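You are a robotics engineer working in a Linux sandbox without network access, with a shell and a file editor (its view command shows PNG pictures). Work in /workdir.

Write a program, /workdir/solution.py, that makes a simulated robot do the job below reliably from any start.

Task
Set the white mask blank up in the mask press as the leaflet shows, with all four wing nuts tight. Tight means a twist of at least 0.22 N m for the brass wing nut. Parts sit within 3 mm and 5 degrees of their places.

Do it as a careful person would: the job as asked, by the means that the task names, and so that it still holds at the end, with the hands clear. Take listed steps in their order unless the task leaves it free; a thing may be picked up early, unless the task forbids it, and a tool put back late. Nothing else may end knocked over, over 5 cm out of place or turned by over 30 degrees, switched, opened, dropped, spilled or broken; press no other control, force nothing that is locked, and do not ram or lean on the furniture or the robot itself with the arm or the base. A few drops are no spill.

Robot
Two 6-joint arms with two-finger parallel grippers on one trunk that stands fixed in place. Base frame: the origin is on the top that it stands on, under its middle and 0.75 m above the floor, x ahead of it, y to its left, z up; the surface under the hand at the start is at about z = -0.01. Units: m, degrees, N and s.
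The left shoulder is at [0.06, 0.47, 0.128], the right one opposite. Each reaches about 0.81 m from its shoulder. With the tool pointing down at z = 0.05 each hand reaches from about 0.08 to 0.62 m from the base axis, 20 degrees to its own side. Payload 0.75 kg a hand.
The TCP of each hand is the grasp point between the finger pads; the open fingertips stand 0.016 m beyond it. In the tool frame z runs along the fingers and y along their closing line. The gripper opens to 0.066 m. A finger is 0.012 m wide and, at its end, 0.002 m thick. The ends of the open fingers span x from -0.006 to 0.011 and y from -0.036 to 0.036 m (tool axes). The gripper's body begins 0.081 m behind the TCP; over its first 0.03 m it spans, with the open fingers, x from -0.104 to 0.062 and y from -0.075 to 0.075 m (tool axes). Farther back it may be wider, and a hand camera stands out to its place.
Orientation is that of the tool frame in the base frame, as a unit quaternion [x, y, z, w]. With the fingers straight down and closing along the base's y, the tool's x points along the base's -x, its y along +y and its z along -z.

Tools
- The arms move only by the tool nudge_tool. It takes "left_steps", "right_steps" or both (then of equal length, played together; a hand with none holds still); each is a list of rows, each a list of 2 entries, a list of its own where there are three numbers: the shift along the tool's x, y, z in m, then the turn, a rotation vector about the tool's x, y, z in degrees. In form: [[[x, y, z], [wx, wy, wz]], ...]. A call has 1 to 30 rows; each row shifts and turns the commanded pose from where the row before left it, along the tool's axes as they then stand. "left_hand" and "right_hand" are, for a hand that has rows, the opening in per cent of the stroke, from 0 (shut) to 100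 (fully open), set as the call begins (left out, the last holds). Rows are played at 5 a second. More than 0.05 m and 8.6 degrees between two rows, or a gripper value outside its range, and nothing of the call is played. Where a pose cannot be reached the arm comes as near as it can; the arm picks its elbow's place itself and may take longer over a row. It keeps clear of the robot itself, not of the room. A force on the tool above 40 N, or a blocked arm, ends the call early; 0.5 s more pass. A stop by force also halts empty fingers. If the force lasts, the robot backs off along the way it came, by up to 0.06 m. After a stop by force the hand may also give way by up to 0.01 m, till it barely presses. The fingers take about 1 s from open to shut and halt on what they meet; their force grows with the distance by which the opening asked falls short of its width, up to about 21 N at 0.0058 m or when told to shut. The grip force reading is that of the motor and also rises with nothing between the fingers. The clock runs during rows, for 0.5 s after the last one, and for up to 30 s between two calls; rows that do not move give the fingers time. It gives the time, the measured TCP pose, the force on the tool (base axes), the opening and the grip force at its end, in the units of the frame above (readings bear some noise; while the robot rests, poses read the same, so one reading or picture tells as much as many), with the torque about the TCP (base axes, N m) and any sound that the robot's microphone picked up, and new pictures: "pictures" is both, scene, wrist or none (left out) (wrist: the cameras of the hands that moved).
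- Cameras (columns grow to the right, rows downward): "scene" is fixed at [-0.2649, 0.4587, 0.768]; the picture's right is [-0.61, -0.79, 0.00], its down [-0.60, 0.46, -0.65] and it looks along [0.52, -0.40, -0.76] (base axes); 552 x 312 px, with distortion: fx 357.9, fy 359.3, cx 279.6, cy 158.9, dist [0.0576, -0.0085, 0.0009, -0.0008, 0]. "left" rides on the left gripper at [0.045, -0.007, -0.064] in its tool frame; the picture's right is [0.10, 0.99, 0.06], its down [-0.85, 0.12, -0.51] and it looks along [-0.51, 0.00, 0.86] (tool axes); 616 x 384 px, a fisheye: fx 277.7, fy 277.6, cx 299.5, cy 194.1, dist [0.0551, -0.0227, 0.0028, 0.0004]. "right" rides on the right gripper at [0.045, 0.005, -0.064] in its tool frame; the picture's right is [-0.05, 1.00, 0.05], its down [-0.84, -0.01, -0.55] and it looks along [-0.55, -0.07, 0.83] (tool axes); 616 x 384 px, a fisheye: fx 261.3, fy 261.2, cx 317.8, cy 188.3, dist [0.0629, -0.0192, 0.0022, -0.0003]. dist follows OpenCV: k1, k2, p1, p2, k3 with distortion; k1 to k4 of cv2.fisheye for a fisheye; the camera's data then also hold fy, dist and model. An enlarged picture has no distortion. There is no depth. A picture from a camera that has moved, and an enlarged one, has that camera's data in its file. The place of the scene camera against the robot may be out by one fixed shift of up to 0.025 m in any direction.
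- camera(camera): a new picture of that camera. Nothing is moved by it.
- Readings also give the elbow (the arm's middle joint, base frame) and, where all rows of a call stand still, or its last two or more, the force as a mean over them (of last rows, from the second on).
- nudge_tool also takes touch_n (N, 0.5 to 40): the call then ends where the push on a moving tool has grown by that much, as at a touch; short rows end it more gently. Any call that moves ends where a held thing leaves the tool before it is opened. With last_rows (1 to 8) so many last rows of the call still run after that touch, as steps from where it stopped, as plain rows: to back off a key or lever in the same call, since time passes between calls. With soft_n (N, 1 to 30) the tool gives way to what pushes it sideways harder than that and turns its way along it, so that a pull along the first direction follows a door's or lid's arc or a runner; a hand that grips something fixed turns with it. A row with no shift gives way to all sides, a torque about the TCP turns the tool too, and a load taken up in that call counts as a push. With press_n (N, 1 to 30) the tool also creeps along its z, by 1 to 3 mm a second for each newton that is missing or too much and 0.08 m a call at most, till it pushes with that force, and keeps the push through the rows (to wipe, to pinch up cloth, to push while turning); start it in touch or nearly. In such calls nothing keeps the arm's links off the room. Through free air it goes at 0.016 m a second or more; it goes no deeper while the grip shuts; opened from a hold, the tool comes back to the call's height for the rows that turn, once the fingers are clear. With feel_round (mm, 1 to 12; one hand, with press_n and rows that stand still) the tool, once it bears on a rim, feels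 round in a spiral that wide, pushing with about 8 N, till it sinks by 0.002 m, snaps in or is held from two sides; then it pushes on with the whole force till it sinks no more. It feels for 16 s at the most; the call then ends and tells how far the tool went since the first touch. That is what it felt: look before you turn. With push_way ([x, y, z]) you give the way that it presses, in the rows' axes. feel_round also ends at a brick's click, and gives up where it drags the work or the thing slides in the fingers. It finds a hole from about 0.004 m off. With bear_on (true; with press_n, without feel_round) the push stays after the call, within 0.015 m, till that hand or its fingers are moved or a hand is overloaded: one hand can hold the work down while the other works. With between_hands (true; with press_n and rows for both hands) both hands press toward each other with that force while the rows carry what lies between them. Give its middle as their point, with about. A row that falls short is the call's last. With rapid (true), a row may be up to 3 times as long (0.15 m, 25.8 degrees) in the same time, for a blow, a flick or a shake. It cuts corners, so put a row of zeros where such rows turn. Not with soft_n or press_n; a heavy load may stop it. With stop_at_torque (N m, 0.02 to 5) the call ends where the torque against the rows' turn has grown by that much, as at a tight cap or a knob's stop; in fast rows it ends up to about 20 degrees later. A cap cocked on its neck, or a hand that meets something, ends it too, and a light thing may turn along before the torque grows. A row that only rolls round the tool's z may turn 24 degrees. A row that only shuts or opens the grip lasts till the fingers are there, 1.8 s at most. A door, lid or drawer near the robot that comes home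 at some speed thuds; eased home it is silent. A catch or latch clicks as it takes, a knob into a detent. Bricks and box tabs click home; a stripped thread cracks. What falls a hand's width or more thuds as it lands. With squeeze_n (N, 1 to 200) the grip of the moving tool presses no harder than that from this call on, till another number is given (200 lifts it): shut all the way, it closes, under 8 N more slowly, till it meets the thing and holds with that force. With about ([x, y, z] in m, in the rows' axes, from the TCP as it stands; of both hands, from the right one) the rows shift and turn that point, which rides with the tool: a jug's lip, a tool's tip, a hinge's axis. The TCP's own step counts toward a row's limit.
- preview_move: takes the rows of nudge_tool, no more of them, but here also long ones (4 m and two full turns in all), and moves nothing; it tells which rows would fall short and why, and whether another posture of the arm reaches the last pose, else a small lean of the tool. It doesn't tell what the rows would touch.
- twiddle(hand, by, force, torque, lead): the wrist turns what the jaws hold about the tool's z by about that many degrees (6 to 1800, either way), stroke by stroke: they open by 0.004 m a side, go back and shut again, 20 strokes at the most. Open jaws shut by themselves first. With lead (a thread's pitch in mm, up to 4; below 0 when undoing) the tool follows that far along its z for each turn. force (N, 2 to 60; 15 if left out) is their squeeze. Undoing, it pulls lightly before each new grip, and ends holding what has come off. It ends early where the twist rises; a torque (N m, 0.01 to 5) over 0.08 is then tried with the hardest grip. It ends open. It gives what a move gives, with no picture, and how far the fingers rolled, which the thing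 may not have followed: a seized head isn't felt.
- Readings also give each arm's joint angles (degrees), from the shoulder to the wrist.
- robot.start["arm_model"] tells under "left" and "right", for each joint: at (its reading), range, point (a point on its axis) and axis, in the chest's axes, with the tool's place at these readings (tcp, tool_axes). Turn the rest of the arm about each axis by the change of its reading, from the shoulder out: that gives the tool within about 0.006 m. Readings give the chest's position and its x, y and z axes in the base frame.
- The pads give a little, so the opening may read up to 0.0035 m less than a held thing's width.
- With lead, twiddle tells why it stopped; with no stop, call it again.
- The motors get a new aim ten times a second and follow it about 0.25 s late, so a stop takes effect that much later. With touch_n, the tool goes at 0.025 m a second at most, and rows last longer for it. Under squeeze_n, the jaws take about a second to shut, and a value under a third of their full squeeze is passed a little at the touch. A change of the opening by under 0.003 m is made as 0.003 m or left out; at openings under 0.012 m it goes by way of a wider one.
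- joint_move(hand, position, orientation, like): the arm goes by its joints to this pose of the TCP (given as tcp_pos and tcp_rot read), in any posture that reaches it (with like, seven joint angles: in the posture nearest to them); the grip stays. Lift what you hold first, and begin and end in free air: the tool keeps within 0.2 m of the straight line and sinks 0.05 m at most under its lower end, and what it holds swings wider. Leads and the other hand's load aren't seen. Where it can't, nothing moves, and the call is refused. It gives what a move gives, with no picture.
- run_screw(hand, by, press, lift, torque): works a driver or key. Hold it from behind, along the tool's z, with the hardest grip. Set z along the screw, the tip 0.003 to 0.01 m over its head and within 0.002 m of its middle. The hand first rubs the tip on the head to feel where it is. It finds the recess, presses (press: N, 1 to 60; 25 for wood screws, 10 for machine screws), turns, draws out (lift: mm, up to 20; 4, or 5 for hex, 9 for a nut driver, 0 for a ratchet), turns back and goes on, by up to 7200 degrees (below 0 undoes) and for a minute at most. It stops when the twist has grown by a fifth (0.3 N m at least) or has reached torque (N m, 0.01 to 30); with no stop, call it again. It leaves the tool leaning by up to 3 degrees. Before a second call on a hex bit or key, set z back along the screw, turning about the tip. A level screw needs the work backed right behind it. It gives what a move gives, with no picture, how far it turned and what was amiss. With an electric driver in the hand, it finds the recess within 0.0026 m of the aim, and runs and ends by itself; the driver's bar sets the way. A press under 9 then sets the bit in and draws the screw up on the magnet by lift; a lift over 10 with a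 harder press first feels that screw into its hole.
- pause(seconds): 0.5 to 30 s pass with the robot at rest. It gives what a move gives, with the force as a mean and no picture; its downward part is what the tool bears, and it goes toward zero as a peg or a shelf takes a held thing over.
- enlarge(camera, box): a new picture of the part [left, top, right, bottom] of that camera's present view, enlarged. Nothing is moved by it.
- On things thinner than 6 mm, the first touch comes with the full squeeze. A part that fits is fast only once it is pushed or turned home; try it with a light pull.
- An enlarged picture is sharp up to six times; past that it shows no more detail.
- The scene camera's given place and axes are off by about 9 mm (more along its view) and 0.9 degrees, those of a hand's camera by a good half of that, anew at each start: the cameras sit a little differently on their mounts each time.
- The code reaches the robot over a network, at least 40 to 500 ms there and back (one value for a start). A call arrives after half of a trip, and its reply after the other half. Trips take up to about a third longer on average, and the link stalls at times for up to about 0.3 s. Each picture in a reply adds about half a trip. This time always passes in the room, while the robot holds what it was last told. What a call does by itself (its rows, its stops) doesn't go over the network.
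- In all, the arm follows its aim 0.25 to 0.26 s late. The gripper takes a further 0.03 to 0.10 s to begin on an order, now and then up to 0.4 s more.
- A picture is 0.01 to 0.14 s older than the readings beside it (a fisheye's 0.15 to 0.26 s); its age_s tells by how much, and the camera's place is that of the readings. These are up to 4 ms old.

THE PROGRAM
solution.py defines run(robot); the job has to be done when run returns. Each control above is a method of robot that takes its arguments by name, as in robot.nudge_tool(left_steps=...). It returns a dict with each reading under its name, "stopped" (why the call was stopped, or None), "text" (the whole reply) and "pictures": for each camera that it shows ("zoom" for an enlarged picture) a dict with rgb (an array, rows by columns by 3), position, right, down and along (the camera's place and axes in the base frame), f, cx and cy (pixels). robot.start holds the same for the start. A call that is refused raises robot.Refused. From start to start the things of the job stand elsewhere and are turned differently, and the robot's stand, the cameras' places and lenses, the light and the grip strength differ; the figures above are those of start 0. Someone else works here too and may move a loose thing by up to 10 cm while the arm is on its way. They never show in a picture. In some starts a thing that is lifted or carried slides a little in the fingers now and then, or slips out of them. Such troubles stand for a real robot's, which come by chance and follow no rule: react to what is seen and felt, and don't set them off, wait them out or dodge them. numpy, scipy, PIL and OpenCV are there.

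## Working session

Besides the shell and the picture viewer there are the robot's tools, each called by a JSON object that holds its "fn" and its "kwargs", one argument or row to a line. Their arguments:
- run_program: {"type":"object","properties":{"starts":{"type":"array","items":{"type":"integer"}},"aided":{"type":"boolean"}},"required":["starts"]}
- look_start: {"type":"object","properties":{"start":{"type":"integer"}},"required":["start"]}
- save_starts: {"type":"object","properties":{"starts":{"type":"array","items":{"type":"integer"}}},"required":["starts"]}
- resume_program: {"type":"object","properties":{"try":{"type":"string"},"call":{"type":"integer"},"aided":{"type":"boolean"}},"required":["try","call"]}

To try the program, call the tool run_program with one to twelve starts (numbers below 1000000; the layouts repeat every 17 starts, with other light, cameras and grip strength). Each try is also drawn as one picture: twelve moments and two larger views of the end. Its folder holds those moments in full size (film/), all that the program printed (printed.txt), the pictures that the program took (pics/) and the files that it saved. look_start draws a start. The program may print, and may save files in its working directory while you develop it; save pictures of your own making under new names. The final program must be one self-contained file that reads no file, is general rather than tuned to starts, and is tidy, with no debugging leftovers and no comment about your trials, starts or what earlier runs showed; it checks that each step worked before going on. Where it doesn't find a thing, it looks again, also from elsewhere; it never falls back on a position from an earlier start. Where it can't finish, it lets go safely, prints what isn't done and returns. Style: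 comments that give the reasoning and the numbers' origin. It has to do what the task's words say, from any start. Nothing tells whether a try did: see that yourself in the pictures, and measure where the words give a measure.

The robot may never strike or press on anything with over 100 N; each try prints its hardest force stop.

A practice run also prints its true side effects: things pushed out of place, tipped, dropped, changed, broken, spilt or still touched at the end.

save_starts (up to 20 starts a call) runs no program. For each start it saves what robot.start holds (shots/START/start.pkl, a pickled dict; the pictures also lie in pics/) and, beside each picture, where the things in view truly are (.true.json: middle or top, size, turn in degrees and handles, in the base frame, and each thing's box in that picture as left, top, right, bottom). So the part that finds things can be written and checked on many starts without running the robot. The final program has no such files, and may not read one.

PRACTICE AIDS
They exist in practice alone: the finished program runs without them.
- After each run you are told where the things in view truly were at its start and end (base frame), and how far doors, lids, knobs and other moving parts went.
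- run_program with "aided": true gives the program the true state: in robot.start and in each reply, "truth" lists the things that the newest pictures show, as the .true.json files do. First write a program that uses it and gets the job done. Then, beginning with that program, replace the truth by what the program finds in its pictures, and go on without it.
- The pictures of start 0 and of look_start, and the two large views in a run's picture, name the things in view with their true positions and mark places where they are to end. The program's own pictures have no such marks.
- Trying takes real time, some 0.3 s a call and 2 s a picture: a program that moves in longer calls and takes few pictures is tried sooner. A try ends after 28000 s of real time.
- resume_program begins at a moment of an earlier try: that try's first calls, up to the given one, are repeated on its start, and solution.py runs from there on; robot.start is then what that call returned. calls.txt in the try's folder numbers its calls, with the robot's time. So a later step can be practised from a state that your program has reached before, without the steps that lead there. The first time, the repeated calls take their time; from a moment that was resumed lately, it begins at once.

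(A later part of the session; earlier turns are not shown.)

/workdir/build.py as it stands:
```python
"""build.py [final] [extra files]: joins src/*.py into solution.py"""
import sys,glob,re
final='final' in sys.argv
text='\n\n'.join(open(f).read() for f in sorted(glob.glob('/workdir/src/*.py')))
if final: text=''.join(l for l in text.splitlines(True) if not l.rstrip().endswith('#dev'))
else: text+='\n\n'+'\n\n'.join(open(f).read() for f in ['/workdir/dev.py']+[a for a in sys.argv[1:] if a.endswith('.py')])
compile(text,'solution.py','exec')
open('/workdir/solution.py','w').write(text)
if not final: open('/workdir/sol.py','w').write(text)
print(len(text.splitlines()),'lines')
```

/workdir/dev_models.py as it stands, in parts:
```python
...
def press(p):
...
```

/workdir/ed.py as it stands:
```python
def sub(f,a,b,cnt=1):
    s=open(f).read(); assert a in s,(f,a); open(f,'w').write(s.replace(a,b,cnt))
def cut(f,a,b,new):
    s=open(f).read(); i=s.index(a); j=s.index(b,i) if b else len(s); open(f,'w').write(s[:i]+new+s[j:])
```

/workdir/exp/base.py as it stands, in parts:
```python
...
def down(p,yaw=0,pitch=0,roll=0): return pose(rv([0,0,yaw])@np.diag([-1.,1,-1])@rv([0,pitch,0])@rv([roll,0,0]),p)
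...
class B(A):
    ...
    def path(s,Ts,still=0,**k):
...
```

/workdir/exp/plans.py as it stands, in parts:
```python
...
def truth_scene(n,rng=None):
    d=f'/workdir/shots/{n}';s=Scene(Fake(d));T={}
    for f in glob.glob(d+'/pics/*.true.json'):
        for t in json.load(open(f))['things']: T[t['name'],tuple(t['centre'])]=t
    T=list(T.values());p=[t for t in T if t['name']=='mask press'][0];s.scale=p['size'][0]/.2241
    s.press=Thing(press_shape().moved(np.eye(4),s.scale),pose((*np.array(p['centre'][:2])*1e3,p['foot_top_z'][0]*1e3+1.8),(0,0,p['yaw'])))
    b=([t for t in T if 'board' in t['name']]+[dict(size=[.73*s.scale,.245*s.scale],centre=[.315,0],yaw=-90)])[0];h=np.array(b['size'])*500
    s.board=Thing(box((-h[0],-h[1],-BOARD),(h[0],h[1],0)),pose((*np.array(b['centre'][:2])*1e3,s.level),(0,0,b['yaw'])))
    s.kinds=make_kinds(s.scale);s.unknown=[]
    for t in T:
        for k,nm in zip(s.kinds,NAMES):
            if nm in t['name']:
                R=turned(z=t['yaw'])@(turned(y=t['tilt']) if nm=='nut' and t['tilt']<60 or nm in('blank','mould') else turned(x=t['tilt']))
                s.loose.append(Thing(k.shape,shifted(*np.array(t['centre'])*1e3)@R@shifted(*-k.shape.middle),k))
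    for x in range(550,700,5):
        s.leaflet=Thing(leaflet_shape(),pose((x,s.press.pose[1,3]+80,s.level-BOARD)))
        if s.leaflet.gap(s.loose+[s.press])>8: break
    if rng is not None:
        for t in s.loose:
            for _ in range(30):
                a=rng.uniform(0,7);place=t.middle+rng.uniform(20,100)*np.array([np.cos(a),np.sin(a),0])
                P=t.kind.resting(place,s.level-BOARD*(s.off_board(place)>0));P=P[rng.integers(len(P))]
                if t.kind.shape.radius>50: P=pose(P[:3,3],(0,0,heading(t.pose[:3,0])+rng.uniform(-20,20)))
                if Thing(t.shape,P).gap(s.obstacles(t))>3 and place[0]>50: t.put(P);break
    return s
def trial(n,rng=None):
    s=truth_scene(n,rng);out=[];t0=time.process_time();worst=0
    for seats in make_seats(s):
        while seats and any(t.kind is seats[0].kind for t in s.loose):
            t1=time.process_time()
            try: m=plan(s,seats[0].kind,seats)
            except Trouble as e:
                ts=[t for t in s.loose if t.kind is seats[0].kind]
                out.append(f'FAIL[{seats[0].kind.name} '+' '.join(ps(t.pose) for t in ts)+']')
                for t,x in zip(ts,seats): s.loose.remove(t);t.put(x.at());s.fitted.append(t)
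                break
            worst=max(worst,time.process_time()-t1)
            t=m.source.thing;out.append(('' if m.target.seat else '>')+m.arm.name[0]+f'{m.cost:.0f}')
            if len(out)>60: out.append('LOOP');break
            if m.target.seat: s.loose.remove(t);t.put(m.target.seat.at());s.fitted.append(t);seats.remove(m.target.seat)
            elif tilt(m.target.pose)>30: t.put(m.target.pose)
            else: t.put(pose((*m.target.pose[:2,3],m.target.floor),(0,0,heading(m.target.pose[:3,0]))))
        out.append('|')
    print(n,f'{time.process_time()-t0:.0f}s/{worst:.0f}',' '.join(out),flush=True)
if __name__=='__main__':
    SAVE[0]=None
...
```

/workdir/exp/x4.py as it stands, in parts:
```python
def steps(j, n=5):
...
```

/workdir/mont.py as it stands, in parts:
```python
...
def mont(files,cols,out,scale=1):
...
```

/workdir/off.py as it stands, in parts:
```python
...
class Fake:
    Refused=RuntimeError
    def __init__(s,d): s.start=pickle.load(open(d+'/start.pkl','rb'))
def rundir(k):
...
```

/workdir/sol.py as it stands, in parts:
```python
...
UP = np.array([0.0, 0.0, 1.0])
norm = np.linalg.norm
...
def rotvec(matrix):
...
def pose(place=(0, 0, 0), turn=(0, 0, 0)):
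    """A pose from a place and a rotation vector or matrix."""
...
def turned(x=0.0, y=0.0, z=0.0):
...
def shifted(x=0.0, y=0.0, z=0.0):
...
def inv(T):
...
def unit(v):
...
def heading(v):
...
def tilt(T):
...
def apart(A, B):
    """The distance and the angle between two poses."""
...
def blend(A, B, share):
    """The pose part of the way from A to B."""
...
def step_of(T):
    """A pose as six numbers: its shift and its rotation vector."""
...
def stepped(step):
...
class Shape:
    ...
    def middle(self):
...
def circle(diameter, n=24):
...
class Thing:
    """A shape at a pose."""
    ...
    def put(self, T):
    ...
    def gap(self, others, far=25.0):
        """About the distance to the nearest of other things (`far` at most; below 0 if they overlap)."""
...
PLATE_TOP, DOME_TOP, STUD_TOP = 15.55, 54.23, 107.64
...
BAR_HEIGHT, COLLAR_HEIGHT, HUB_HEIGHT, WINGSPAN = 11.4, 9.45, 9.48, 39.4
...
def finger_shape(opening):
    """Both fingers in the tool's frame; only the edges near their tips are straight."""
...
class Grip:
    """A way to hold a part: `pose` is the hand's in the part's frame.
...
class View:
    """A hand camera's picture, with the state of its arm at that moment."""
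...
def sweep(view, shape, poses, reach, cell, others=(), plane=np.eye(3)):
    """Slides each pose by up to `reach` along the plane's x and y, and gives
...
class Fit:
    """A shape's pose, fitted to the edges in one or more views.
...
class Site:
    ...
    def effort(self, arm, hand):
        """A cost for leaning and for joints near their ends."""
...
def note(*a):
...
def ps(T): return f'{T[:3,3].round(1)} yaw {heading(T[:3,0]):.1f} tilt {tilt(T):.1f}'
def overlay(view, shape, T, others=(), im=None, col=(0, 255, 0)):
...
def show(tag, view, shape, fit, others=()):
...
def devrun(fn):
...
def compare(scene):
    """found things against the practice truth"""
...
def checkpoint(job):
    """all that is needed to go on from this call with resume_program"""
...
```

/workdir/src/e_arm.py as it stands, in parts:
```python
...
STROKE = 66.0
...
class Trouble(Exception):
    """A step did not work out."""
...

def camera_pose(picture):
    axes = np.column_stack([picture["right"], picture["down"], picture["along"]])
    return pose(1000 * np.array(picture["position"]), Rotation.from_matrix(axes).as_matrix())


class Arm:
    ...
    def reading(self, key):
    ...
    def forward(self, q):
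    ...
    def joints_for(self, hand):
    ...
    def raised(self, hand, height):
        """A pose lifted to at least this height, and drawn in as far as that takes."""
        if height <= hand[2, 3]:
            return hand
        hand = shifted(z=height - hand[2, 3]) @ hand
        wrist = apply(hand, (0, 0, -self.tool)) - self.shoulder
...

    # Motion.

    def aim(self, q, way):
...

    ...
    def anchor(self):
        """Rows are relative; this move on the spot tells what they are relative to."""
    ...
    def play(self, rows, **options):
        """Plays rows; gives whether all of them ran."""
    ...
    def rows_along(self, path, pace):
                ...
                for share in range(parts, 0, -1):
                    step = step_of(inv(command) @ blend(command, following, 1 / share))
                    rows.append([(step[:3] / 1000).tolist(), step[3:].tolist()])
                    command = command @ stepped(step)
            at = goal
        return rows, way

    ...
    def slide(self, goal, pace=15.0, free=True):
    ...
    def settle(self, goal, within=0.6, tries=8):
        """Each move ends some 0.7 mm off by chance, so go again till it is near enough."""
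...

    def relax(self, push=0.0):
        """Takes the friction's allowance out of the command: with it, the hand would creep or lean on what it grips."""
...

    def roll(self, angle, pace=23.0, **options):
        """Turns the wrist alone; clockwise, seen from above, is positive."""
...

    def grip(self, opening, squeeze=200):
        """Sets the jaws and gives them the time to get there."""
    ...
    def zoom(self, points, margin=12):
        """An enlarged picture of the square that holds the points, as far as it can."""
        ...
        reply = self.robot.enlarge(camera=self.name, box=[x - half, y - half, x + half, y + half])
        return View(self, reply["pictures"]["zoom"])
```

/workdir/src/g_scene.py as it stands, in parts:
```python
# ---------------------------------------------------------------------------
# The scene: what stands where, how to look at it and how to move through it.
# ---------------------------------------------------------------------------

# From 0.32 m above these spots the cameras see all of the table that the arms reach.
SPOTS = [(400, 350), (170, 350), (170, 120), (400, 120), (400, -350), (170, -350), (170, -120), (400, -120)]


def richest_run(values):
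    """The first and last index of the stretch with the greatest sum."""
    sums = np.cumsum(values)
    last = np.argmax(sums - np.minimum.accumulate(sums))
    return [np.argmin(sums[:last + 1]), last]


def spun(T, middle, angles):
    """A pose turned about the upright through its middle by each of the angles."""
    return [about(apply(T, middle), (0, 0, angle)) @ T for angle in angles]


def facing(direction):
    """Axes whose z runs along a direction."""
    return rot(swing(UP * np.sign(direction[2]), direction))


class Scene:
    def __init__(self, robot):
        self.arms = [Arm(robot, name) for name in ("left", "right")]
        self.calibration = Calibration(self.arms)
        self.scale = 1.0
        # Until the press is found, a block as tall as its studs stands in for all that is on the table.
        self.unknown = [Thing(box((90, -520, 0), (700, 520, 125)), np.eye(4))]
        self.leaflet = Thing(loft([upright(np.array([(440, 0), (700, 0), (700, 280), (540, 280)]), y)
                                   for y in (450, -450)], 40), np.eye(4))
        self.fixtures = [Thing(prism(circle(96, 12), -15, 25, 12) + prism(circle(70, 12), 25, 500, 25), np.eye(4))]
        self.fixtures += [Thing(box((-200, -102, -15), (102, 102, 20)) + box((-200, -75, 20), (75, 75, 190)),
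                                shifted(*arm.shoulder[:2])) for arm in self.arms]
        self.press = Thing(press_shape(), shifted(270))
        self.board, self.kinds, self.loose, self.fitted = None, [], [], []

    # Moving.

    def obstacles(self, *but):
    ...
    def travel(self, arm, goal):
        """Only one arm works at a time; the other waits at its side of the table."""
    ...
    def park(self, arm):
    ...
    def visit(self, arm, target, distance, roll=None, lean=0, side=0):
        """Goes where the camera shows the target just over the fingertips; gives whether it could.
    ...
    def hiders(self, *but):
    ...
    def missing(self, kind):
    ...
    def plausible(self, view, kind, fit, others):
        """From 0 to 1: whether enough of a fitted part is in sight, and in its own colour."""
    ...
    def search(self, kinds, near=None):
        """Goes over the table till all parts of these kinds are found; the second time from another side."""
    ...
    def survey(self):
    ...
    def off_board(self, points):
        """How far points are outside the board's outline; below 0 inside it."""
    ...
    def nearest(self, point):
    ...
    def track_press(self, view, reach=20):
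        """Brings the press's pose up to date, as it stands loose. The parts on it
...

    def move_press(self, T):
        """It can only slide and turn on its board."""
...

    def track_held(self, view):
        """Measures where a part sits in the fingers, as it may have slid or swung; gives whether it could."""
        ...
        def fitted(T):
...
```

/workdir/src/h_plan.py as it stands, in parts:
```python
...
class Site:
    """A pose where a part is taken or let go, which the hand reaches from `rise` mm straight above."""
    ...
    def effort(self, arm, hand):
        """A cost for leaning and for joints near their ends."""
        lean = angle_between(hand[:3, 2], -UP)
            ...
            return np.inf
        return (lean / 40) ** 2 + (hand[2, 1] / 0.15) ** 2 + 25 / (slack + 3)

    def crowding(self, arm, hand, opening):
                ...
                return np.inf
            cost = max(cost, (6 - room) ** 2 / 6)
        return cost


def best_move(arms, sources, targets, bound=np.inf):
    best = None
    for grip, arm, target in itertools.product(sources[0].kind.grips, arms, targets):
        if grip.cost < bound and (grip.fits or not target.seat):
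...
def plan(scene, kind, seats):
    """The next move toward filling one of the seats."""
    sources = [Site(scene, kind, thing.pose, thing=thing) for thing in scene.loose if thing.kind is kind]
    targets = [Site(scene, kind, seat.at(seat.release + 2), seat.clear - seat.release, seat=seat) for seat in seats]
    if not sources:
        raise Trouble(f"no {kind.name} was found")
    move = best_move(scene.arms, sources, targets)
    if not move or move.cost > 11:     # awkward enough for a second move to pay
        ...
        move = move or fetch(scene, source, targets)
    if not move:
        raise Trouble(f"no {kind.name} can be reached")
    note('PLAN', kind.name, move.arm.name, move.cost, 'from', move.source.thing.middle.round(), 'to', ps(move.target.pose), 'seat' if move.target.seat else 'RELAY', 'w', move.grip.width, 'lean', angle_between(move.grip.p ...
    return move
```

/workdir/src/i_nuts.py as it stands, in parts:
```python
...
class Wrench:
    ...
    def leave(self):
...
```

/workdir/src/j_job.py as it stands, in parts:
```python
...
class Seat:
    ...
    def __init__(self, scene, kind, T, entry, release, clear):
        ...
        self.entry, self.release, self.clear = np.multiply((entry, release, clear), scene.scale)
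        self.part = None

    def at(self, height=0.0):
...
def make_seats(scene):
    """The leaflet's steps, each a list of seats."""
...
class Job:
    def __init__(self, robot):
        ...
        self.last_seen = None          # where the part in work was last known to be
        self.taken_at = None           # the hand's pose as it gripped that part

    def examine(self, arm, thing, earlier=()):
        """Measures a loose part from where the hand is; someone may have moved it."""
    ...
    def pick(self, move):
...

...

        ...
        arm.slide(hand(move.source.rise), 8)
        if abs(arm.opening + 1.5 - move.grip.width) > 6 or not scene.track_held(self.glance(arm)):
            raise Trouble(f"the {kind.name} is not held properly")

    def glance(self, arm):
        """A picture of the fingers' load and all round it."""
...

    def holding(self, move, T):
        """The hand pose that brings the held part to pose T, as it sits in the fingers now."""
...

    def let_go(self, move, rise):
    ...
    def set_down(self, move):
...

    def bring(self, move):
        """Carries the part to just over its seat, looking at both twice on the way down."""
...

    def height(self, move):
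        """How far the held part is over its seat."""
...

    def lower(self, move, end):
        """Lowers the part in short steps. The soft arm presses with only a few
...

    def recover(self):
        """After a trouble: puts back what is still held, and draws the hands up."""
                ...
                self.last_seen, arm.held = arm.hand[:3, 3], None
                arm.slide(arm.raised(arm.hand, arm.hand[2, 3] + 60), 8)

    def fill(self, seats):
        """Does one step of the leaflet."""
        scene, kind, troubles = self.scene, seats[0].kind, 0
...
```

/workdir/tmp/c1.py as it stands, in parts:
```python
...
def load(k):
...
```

```bash
cd /workdir
python3 - <<'EOF'
from ed import *
f='src/e_arm.py'
sub(f,'''def camera_pose(picture):''','''def row_of(T):
    return [(T[:3, 3] / 1000).tolist(), rotvec(T).tolist()]


def camera_pose(picture):''')
cut(f,'                    step = step_of(inv(command) @ blend','            at = goal','''                    step = stepped(step_of(inv(command) @ blend(command, following, 1 / share)))
                    rows.append(row_of(step))
                    command = command @ step
''')
cut(f,'    def relax(self','    def roll(','''    def relax(self):
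        """Takes the friction's allowance out of the command, which would make the hand creep on."""
        self.play([row_of(inv(self.command) @ self.forward(self.aim(self.joints, 0)))])

''')
sub(f,'''    # Motion.
''','''    def allows(self, hand):
        """Asks the robot whether it would go to a pose, as it keeps its own distance from its body."""
        corners = [self.joints, *map(self.joints_for, (self.home, self.raised(hand, 170), hand))]
        poses = [self.command] + [self.forward(q) for a, b in zip(corners, corners[1:]) for q in np.linspace(a, b, 5)[1:]]
        rows = [row_of(inv(a) @ b) for a, b in zip(poses, poses[1:])]
        return "body" not in self.robot.preview_move(**{f"{self.name}_steps": rows})["text"]

    # Motion.
''')
f='src/g_scene.py'
sub(f,'''        self.board, self.kinds, self.loose, self.fitted = None, [], [], []
''','''        self.board, self.kinds, self.loose, self.fitted = None, [], [], []
        self.failures = []             # hand poses at which a move went wrong
''')
sub(f,'''    def move_press(self, T):''','''    def refind_press(self):
        """From well above, so that it is found even if someone has moved it."""
        for arm, roll in itertools.product(self.arms, (0, 80)):
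            with contextlib.suppress(Trouble):
                if self.visit(arm, self.press.middle, 290, roll):
                    return self.track_press(arm.zoom(self.press.corners, 80), 130)
        raise Trouble("the press was not found again")

    def move_press(self, T):''')
f='src/h_plan.py'
sub(f,'''        """A cost for leaning and for joints near their ends."""''','''        """A cost for leaning, for joints near their ends and for what has failed before."""''')
sub(f,'''        return (lean / 40) ** 2 + (hand[2, 1] / 0.15) ** 2 + 25 / (slack + 3)
''','''        failures = sum(max(apart(hand, failed)) < 16 for failed in self.scene.failures)
        return (lean / 40) ** 2 + (hand[2, 1] / 0.15) ** 2 + 25 / (slack + 3) + failures ** 3
''')
sub(f,'''            cost = max(cost, (6 - room) ** 2 / 6)
        return cost
''','''            cost = max(cost, (6 - room) ** 2 / 6)
        for fixture in self.scene.fixtures:
            if min(Thing(shape, hand).gap([fixture], 40) for shape in (finger_shape(STROKE), arm.palm)) < 40:
                if not arm.allows(shifted(*3 * unit((fixture.pose - hand)[:2, 3])) @ hand):
                    return np.inf
        return cost
''')
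sub(f,'''    sources = [Site(scene, kind, thing.pose, thing=thing) for thing in scene.loose if thing.kind is kind]
''','''    things = [thing for thing in scene.loose if thing.kind is kind]
    in_the_way = [thing for thing in things if thing.low[2] > scene.level + PLATE_TOP / 2 and thing.gap([scene.press]) < 25]
    sources = [Site(scene, kind, thing.pose, thing=thing) for thing in in_the_way or things]
''')
open('src/i_nuts.py','w').write('''# ---------------------------------------------------------------------------
# Turning a wing nut. A pinch slips at not much more than the twist that is
# asked for, so the fingers stand on both sides of the wings and push them
# round like a fork, half a turn at a time.
# ---------------------------------------------------------------------------

PITCH = 1.25                           # of an M8 thread
THREAD = 5.2                           # a nut that is slipped on stops this far over its collar
LASH = 20                              # degrees of roll before the fingers meet the wings
TWIST = 0.42                           # N m by the motor; its gears may lose a quarter, and 0.22 are asked for


class Wrench:
    """An arm at work on one nut."""

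    def __init__(self, scene, seat):
        self.scene, self.seat, self.nut = scene, seat, seat.part
        self.fork = Grip((0, 0, 11 * scene.scale), 18 * scene.scale, yaw=-13, pinch=(0, 0, 15))
        self.turned, self.tight = 0.0, False
        self.idle = [0.16]             # N m that the wrist reads while the nut runs freely
        _, self.arm, self.end = max(((self.merit(arm, end), arm, end) for arm in scene.arms for end in range(80, 161, 10)),
                                    key=lambda choice: choice[0])

    def merit(self, arm, end):
        """How well an arm does strokes that end at this roll: the hand's bracket swings wide."""
        hands = [self.hand(arm, roll) for roll in np.linspace(end - 250, end, 11)]
        slack = min(map(arm.slack, hands))
        return slack if slack < 0 else min(slack, 25) + 4 * min(Thing(arm.palm, hand).gap(self.scene.obstacles()) for hand in hands)

    def hand(self, arm, roll):
        """The hand with the wrist's axis on the nut, at a roll of the wrist."""
        hand = self.nut.pose @ self.fork.pose
        return hand @ turned(z=roll - arm.side * arm.joints_for(hand)[5])

    @property
    def start(self):
        """The roll at which the fork goes over the wings, 70 to 250 degrees before the strokes' end."""
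        wings = self.arm.side * self.arm.joints_for(self.nut.pose @ self.fork.pose)[5]
        return self.end - 70 - (self.end - 70 - wings) % 180

    def sight(self):
        """Measures where the nut is and how its wings stand."""
        nut = self.nut
        view = self.arm.zoom(nut.corners, 40)
        T = sweep(view, nut.shape, spun(nut.pose, nut.shape.middle, range(-90, 90, 5)), 10, nut.kind.cell)[0][1]
        fit = Fit([view], nut.shape, T, 2, (3, 3, 1.5, 0.05, 0.05, 5))
        show('nut', view, nut.shape, fit)  #dev
        note('  nut at', step_of(inv(self.seat.at()) @ fit.pose)[:3], 'off', heading((nut.back @ fit.pose)[:3, 0]))  #dev
        if fit.score < 0.6:
            raise Trouble("a wing nut is not seen on its stud")
        self.turned -= heading((nut.back @ fit.pose)[:3, 0])
        nut.put(fit.pose)

    def engage(self, offset):
        """Puts the fork over the wings, with the nut `offset` along the tool's x."""
        arm = self.arm
        arm.roll(self.start - arm.rolled)
        goal = self.hand(arm, self.start) @ shifted(-offset)
        note('  engage miss', step_of(inv(goal) @ arm.hand))  #dev
        if norm((inv(goal) @ arm.hand)[:3, 3] * (1, 1, 0.6)) > 1.8:
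            arm.settle(goal, 1.2, 5)
            arm.relax()
        arm.grip(self.fork.width)

    def release(self, rolled):
        """Opens the fork, and sees how far the nut has followed a roll."""
        angle = max(rolled - LASH, 0)
        self.turned += angle
        self.nut.put(self.nut.pose @ pose(-UP * PITCH * angle / 360, -UP * angle))
        self.arm.grip(WINGSPAN * self.scene.scale + 14)
        self.sight()

    def stroke(self, angle, pace):
        """Runs the nut on by up to half a turn; gives whether it is still free."""
        arm = self.arm
        self.engage(0)
        start = arm.rolled
        free = arm.roll(min(min(angle, 180) + LASH, self.end - start), pace, stop_at_torque=0.2)
        note('NUT stroke', arm.rolled - start, arm.opening, arm.reading('wrist_force'), arm.reading('wrist_torque'))  #dev
        if free:
            self.idle.append(arm.reading("wrist_torque")[2])
        self.release(arm.rolled - start)
        if not free:
            arm.anchor()
        return free

    def pull_up(self):
        """Raises the twist in small steps; gives whether it came to TWIST."""
        arm, twist = self.arm, 0.0
        self.engage(4)                 # the fingers' middle, so that both wings are pushed alike
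        start = arm.rolled
        arm.roll(LASH - 5)
        out = []  #dev
        while twist < TWIST and arm.rolled < min(start + 85, self.end + 8):
            arm.roll(np.clip((TWIST - twist) / 0.04, 2.5, 10))       # the twist grows by up to 0.02 N m a degree
            twist = arm.reading("wrist_torque")[2] - np.median(self.idle)
            out.append(f'{arm.rolled - start:.0f}:{twist:.2f}')  #dev
        before = self.turned  #dev
        w, F = arm.opening, arm.reading('wrist_force')  #dev
        self.release(arm.rolled - start)
        note('NUT pull', ' '.join(out), 'w', w, F, 'turned', self.turned - before, self.turned / 360)  #dev
        return twist >= TWIST

    def turn(self, total, pace):
        """Turns the nut till it is tight or has come to `total` degrees since it was slipped on."""
        scene, arm = self.scene, self.arm
        arm.grip(STROKE)
        scene.travel(arm, arm.raised(self.hand(arm, self.start), self.nut.high[2] + 40))
        scene.track_press(arm.glance())
        self.sight()
        arm.slide(shifted(z=2) @ self.hand(arm, self.start), 8)
        free = not self.tight
        while free and total - self.turned > 15:
            free = self.stroke(total - self.turned, pace)
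        self.tight = not free and self.pull_up()
        arm.slide(arm.raised(arm.hand, self.nut.high[2] + 40), 8)
        scene.track_press(arm.glance())
''')
sub('src/e_arm.py','''        return View(self, reply["pictures"]["zoom"])
''','''        return View(self, reply["pictures"]["zoom"])

    def glance(self):
        """A picture of the fingertips and all round them."""
        return self.zoom([self.hand[:3, 3]], 200)
''')
f='src/j_job.py'
cut(f,'    def glance(self','    def holding','')
sub(f,'self.glance(arm)','arm.glance()',9)
cut(f,'    def bring(self','    def height(','''    def measure(self, move):
        """Sees the held part and the press in one picture; gives how far the part is over its seat."""
        view = move.arm.glance()
        if not self.scene.track_held(view):
            raise Trouble(f"the {move.source.kind.name} has slipped")
        self.scene.track_press(view)
        return self.height(move)

    def bring(self, move):
        """Carries the part to just over its seat, measuring twice on the way down."""
        arm, seat = move.arm, move.target.seat
        self.scene.travel(arm, self.holding(move, seat.at(seat.clear)))
        for height, within in ((6, 1.5), (2.5, 0.6)):
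            self.measure(move)
            arm.settle(self.holding(move, seat.at(seat.entry + height)), within)

''')
cut(f,'    def lower(self','    def recover','''    def lower(self, move):
        """Lowers the part in short steps. The soft arm presses with only a few
        newtons where it catches, and small sidesteps then find the way in."""
        arm, seat = move.arm, move.target.seat
        sidesteps = [(0, 0), (0, 0), *circle(1.6, 4), *circle(3.4, 6)]
        caught, reached = 0, self.height(move)
        while reached > seat.release + 1.2 and caught < (len(sidesteps) if reached > seat.guided else 3):
            aim = max(reached - (4 if reached > seat.entry - 5 else 9), seat.release - (caught > 0))
            arm.slide(self.holding(move, shifted(*sidesteps[caught]) @ seat.at(aim)), 3, free=False)
            note('  lower', aim, (inv(seat.at()) @ arm.hand @ arm.held.pose @ inv(move.leave.twin))[:3, 3], arm.reading('wrist_force'))  #dev
            caught = 0 if self.height(move) < reached - 1 else caught + 1
            reached = min(reached, self.height(move))

    def insert(self, move):
        """The part is let go only once it is seen to be in: it might have slid up in the fingers instead."""
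        arm, seat = move.arm, move.target.seat
        for _ in range(3):
            self.bring(move)
            self.lower(move)
            if self.measure(move) < seat.guided:
                self.let_go(move, 70)
                return
            note('TROUBLE not in', self.height(move))  #dev
            arm.slide(shifted(z=seat.clear - self.height(move)) @ arm.hand, 5)
        raise Trouble(f"the {seat.kind.name} does not go in")

    def check_seated(self, arm, seat):
        """Looks, from up to three sides, whether a part sits in the seat as the task asks."""
        scene, kind = self.scene, seat.kind
        thing = Thing(kind.shape, seat.at(), kind)
        scene.fitted.append(thing)
        for roll in (None, 70, -70):
            with contextlib.suppress(Trouble):
                scene.visit(arm, thing.middle, 130 + kind.shape.radius, roll)
                view, others = arm.zoom([thing.middle], 200), scene.hiders(thing)
                scene.track_press(view)
                fit = Fit([view], kind.shape, thing.pose, 3, (0.7, 0.7, 4, 2, 2, 2), others)
                show('seated', view, thing.shape, fit, others)  #dev
                note('SEATED', seat.kind.name, step_of(inv(seat.at()) @ fit.pose), fit.score)  #dev
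                distance, angle = apart(*(T @ pose(kind.shape.middle) for T in (fit.pose, thing.pose)))
                if fit.score > 0.6 and scene.plausible(view, kind, fit, others) > 0.3 and distance < 3 and angle < 5:
                    seat.part = thing
                    return
        scene.fitted.remove(thing)

''')
cut(f,'    def fill(self',None,'''    def carry_out(self, move):
        scene, seat = self.scene, move.target.seat
        site, hold = move.source, move.take
        try:
            self.pick(move)
            site, hold = move.target, move.leave
            if seat:
                self.insert(move)
            else:
                self.set_down(move)
        except Trouble:
            scene.failures.append(site.pose @ hold.twin @ move.grip.pose)
            raise
        finally:
            self.unchecked = site.seat and (move.arm, seat)

    def persist(self, work, troubles):
        """Does a piece of work, which takes up where it left off after each of so many troubles."""
        for attempt in itertools.count():
            try:
                if attempt:
                    self.recover()
                return work()
            except (Trouble, self.robot.Refused) as trouble:
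                note('TROUBLE', trouble)  #dev
                if attempt == troubles:
                    raise

    def fill(self, seats):
        """Does one step of the leaflet."""
        scene, kind = self.scene, seats[0].kind
        for _ in range(5 * len(seats) + 1):
            if self.unchecked:         # even a part that slipped out may have fallen into its seat
                self.check_seated(*self.unchecked)
                self.unchecked = None
                checkpoint(self)  #dev
            if all(seat.part for seat in seats):
                return
            scene.search([kind], self.last_seen)
            if not (move := plan(scene, kind, [seat for seat in seats if not seat.part])):
                scene.loose = [thing for thing in scene.loose if thing.kind is not kind]
                raise Trouble(f"no {kind.name} was found within reach")
            self.carry_out(move)
        raise Trouble(f"the {kind.name} does not stay in its place")

    def tighten(self, wrenches):
        """Crosswise and by turns, as one nut alone only tilts its bar. Each one that
        is pulled up shifts the load on the others, so it ends with a round in
        which every nut takes the full twist and hardly turns."""
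        for wrench in wrenches:
            if wrench.turned < 4 * 360 and not wrench.tight:
                wrench.turn(360 * (THREAD * self.scene.scale + 0.3) / PITCH, 23)
        firm = 0
        for wrench in wrenches * 10:
            before = wrench.turned
            wrench.turn(before + 180, 12)
            firm = wrench.tight * (firm + 1 if wrench.turned - before < 12 else 1)
            if firm == len(wrenches):
                return
        raise Trouble("the wing nuts do not all come tight")

    def do(self):
        scene = self.scene
        scene.survey()
        checkpoint(self)  #dev
        for seats in make_seats(scene):
            self.persist(lambda: self.fill(seats), 6 + 3 * len(seats))
        wrenches = [Wrench(scene, seats[k]) for k in (0, 2, 1, 3)]
        self.wrenches = wrenches  #dev
        self.persist(lambda: self.tighten(wrenches), 8)
        for arm in scene.arms:
            scene.park(arm)
''')
sub(f,'''        self.part = None
''','''        self.guided = 0.6 * self.release + 0.4 * self.entry       # from here down it cannot but slide home
        self.part = None
''')
sub(f,'''        self.taken_at = None           # the hand's pose as it gripped that part
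''','''        self.taken_at = None           # the hand's pose as it gripped that part
        self.unchecked = None          # the arm and seat of the last insertion, till it has been looked at
''')
sub(f,'''                arm.slide(arm.raised(arm.hand, arm.hand[2, 3] + 60), 8)
''','''                arm.slide(arm.raised(arm.hand, arm.hand[2, 3] + 60), 8)
            arm.grip(STROKE)
        scene.refind_press()
''')
f='src/h_plan.py'
sub(f,'''    if not sources:
        raise Trouble(f"no {kind.name} was found")
''','''    if not sources:
        return None
''')
sub(f,'''    if not move:
        raise Trouble(f"no {kind.name} can be reached")
    note(''','''    if move: note(''')
sub(f,'"""The next move toward filling one of the seats."""','"""The next move toward filling one of the seats, or None."""')
sub('off.py','''    def __init__(s,d):''','''    def preview_move(s,**k): s.previews=getattr(s,'previews',0)+1;return dict(text='')
    def __init__(s,d):''')
sub('exp/plans.py','''            try: m=plan(s,seats[0].kind,seats)
            except Trouble as e:''','''            m=plan(s,seats[0].kind,seats)
            if not m:''')
sub('exp/plans.py','s.unknown=[]\n','s.unknown=[]\n    for a in s.arms: a.command=a.read\n')
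sub('exp/plans.py',"/{worst:.0f}'","/{worst:.0f} pv{getattr(s.arms[0].robot,\"previews\",0)}'")
EOF
cat > exp/x10.py <<'EOF'
def x10(robot):
    global TWIST
    j = Job(robot); j.do()
    for TWIST in (0.6, 0.8, 1.0):
        for w in j.wrenches[:2]:
            P = j.scene.press.pose; w.turn(w.turned + 180, 12); note('NUT over', TWIST, step_of(inv(P) @ j.scene.press.pose))
run = devrun(x10)
EOF
python3 build.py exp/x10.py; (./py exp/plans.py 0 0 1 2 3 4 5 6 7 8 & ./py exp/plans.py 0 9 10 11 12 13 14 15 16; wait)
```

```text
2009 lines
9 3s/1 pv92 l1 l2 | l5 | r1 | r1 r3 | l1 l1 l2 l5 | l1 l1 r2 l9 |
10 3s/1 pv167 l1 >l10 r2 | l6 | r1 | r1 r2 | l1 l1 l3 l4 | l1 l1 r2 FAIL[wing nut [164.  371.   -4.1] yaw 17.0 tilt 0.0] |
0 13s/7 pv132 l1 l2 | l6 | r1 | r1 r2 | l1 l2 l3 l17 | l1 l1 l6 r8 |
11 7s/2 pv109 l2 >l17 l3 | >l7 r5 | r1 | r1 FAIL[clamp bar [ 235.  -419.     3.4] yaw -169.0 tilt 0.0] | l1 l2 r4 l7 | l1 r1 l2 FAIL[wing nut [182. 259.  -5.] yaw -73.0 tilt 0.0] |
12 3s/1 pv67 l1 l2 | l6 | r1 | r1 r7 | l1 l1 l2 l10 | l1 l1 l3 r5 |
1 7s/2 pv92 r1 l2 | l9 | r1 | r1 r2 | l1 l1 l4 l6 | l1 l3 r3 r7 |
2 4s/1 pv100 l1 l1 | l5 | r2 | r1 r7 | l1 l1 l2 l4 | l1 l1 l4 FAIL[wing nut [ 505.2 -233.5    4.1] yaw -73.0 tilt 121.0] |
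13 7s/2 pv165 l1 r2 | l10 | r1 | r1 r3 | l1 l1 l4 r5 | l1 l2 r2 l7 |
3 2s/0 pv80 l1 l2 | l6 | r1 | r1 r1 | l1 l1 l2 l3 | l1 l1 l1 |
4 4s/1 pv134 l1 l3 | l6 | r1 | r1 r2 | l1 l2 l3 l5 | l1 l1 l4 l10 |
14 8s/2 pv232 l1 >l10 r2 | l6 | r1 | r1 r2 | l1 l1 l3 l5 | l1 r1 l1 l7 |
5 5s/1 pv105 l1 l2 | l5 | r2 | r1 >r3 l1 | l1 l1 r1 l3 | l1 r2 l2 l3 |
15 8s/2 pv261 l1 l1 | l5 | r5 | r2 >r3 l1 | l1 r1 l2 l4 | l1 l2 l2 FAIL[wing nut [153.   63.    3.1] yaw 88.0 tilt 0.0] |
16 6s/3 pv273 l1 l2 | l6 | r1 | r1 r2 | l1 l2 l4 l5 | l1 l1 l4 >r12 r1 |
6 36s/18 pv2337 l1 >r11 >r12 r1 | l6 | r1 | r1 r2 | l1 l2 l4 r8 | l1 l2 l6 FAIL[wing nut [ 167.1 -235.7   12.5] yaw -88.0 tilt 121.0] |
7 4s/1 pv193 l1 l1 | l6 | r2 | r1 >r3 l1 | l1 l2 l2 l4 | l1 l1 l2 r8 |
8 4s/1 pv148 l1 l1 | l7 | r3 | r4 r4 | l1 l1 l1 l2 | l1 l1 r2 l3 |
```

```bash
cd /workdir && cat > exp/why.py <<'EOF'
import sys;sys.path.insert(0,'exp')
from plans import *
SAVE[0]=None
def upto(n,rng=None):
    s=truth_scene(n,rng)
    for seats in make_seats(s):
        while seats and any(t.kind is seats[0].kind for t in s.loose):
            m=plan(s,seats[0].kind,seats)
            if not m:
                ts=[t for t in s.loose if t.kind is seats[0].kind]
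                yield s,ts,seats
                for t,x in zip(ts,seats): s.loose.remove(t);t.put(x.at());s.fitted.append(t)
                break
            t=m.source.thing
            if m.target.seat: s.loose.remove(t);t.put(m.target.seat.at());s.fitted.append(t);seats.remove(m.target.seat)
            elif tilt(m.target.pose)>30: t.put(m.target.pose)
            else: t.put(pose((*m.target.pose[:2,3],m.target.floor),(0,0,heading(m.target.pose[:3,0]))))
if __name__=='__main__':
  seed=int(sys.argv[1])
  for n in map(int,sys.argv[2:]):
    for s,ts,seats in upto(n,np.random.default_rng(seed*100+n) if seed else None):
        for t in ts:
            k=t.kind;src=Site(s,k,t.pose,thing=t);print(n,k.name,ps(t.pose),'offboard',s.off_board(t.middle).round(1),'low',(t.low[2]-s.level).round(1),'near',[(o.kind.name if o.kind else i,round(t.gap([o],30))) for i,o in enumerate(src.obstacles) if t.gap([o],30)<30])
            for a in s.arms:
                tg=[Site(s,k,x.at(x.release+2),x.clear-x.release,seat=x) for x in seats]
                print('   ',a.name,'reach',sum(src.effort(a,t.pose@tw@g.pose)<1e9 for g in k.grips for tw in k.twins),'holds',[(round(g.width),round(heading([-g.pose[2,2],g.pose[2,0]]))) for g in k.grips if src.hold(a,g)][:12],'target',sum(bool(x.hold(a,g)) for x in tg for g in k.grips))
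EOF
./py exp/why.py 0 10 11 2 15 6; grep -l . shots/10/pics/*.png
```

```text
10 wing nut [164.  371.   -4.1] yaw 17.0 tilt 0.0 offboard 22.3 low -9.1 near [(16, -5), (18, 13)]
    left reach 90 holds [] target 14
    right reach 0 holds [] target 48
11 clamp bar [ 235.  -419.     3.4] yaw -169.0 tilt 0.0 offboard 1.0 low -0.6 near [(18, -3)]
    left reach 0 holds [] target 14
    right reach 32 holds [] target 16
11 wing nut [182. 259.  -5.] yaw -73.0 tilt 0.0 offboard 6.5 low -9.0 near [(18, -1)]
    left reach 76 holds [] target 5
    right reach 4 holds [] target 48
2 wing nut [ 505.2 -233.5    4.1] yaw -73.0 tilt 121.0 offboard 61.7 low -8.8 near []
    left reach 0 holds [] target 25
    right reach 6 holds [] target 48
15 wing nut [153.   63.    3.1] yaw 88.0 tilt 0.0 offboard -1.3 low 0.1 near [(0, 10)]
    left reach 81 holds [] target 38
    right reach 64 holds [] target 41
6 wing nut [ 167.1 -235.7   12.5] yaw -88.0 tilt 121.0 offboard 21.5 low -8.3 near [(18, 7)]
    left reach 0 holds [] target 6
    right reach 8 holds [] target 48
shots/10/pics/000_left.png
shots/10/pics/000_right.png
shots/10/pics/000_scene.png
```

```bash
cd /workdir && cat > tmp/crop.py <<'EOF'
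import json,glob,cv2,numpy as np
from mont import mont
ims=[]
for n,c in ((10,(164,371)),(11,(235,-419)),(11,(182,259)),(2,(500,-235)),(15,(153,63)),(6,(160,-236))):
    best=None
    for f in glob.glob(f'shots/{n}/pics/*.true.json'):
        for t in json.load(open(f))['things']:
            if np.hypot(t['centre'][0]*1e3-c[0],t['centre'][1]*1e3-c[1])<15:
                b=[v for k,v in t.items() if 'box' in k][0];a=(b[2]-b[0])*(b[3]-b[1])
                if not best or a>best[0]: best=a,f,b,t
    _,f,b,t=best;im=cv2.imread(f.replace('.true.json','.png'));x,y=(b[0]+b[2])/2,(b[1]+b[3])/2;print(n,t)
    ims.append(cv2.resize(cv2.getRectSubPix(im,(110,90),(x,y)),None,fx=4,fy=4,interpolation=cv2.INTER_CUBIC))
mont(ims,3,'tmp/m.png')
EOF
./py tmp/crop.py | cut -c1-200
```

```text
Traceback (most recent call last):
  File "/workdir/tmp/crop.py", line 9, in <module>
    b=[v for k,v in t.items() if 'box' in k][0];a=(b[2]-b[0])*(b[3]-b[1])
      ~~~~~~~~~~~~~~~~~~~~~~~~~~~~~~~~~~~~~~^^^
IndexError: list index out of range
```

View /workdir/tmp/m.png

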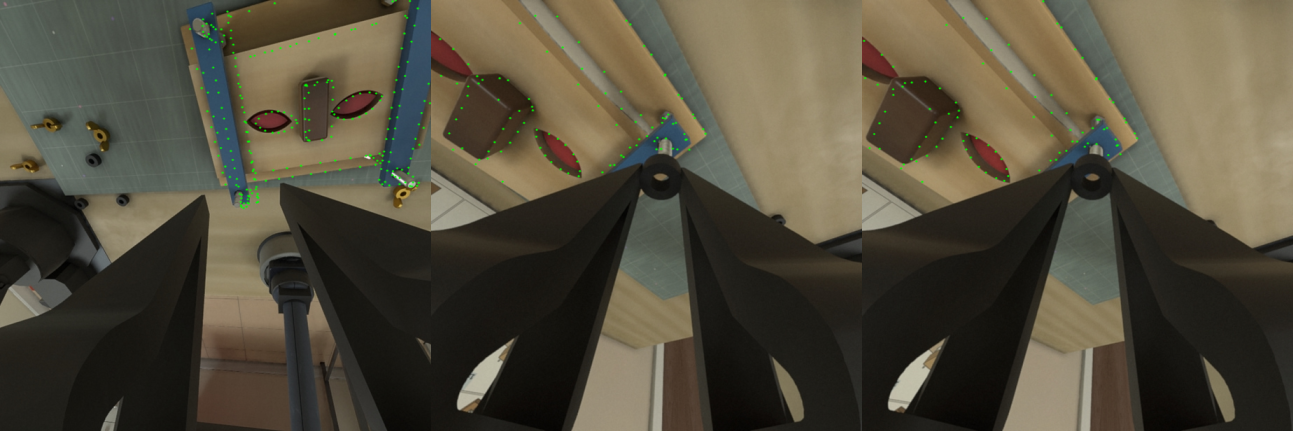

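```bash
cd /workdir && sed -i "s/if 'box' in k\]/if isinstance(v,list) and len(v)==4]/" tmp/crop.py && ./py tmp/crop.py | cut -c1-200
```

```text
Traceback (most recent call last):
  File "/workdir/tmp/crop.py", line 9, in <module>
    b=[v for k,v in t.items() if isinstance(v,list) and len(v)==4][0];a=(b[2]-b[0])*(b[3]-b[1])
      ~~~~~~~~~~~~~~~~~~~~~~~~~~~~~~~~~~~~~~~~~~~~~~~~~~~~~~~~~~~~^^^
IndexError: list index out of range
```

View /workdir/tmp/m.png

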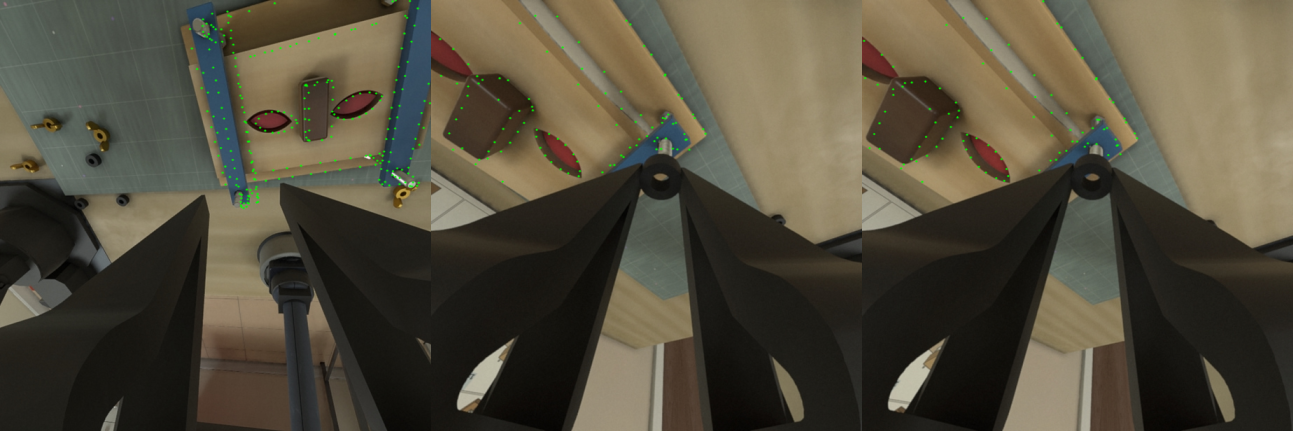

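```bash
cd /workdir && cat > exp/x11.py <<'EOF'
def x11(robot):
    j = Job(robot); s = j.scene; s.survey(); checkpoint(j); compare(s); print([s.missing(k) for k in s.kinds])
    for k, c in enumerate(((164,371),(235,-419),(182,259),(500,-235),(153,63),(160,-236))):
        for t in s.loose:
            if norm(t.middle[:2] - c) < 18 and s.visit(s.nearest(t.middle), t.middle, 130 + 1.5 * t.shape.radius):
                v = s.nearest(t.middle).zoom([t.middle], 130); im = overlay(v, t.shape, t.pose)
                for o in (s.board, *s.fixtures): overlay(v, o.shape, o.pose, im=im, col=(0, 0, 255))
                cv2.imwrite(f'odd{k}.jpg', im)
run = devrun(x11)
EOF
python3 build.py exp/x11.py
```

```text
2011 lines
```

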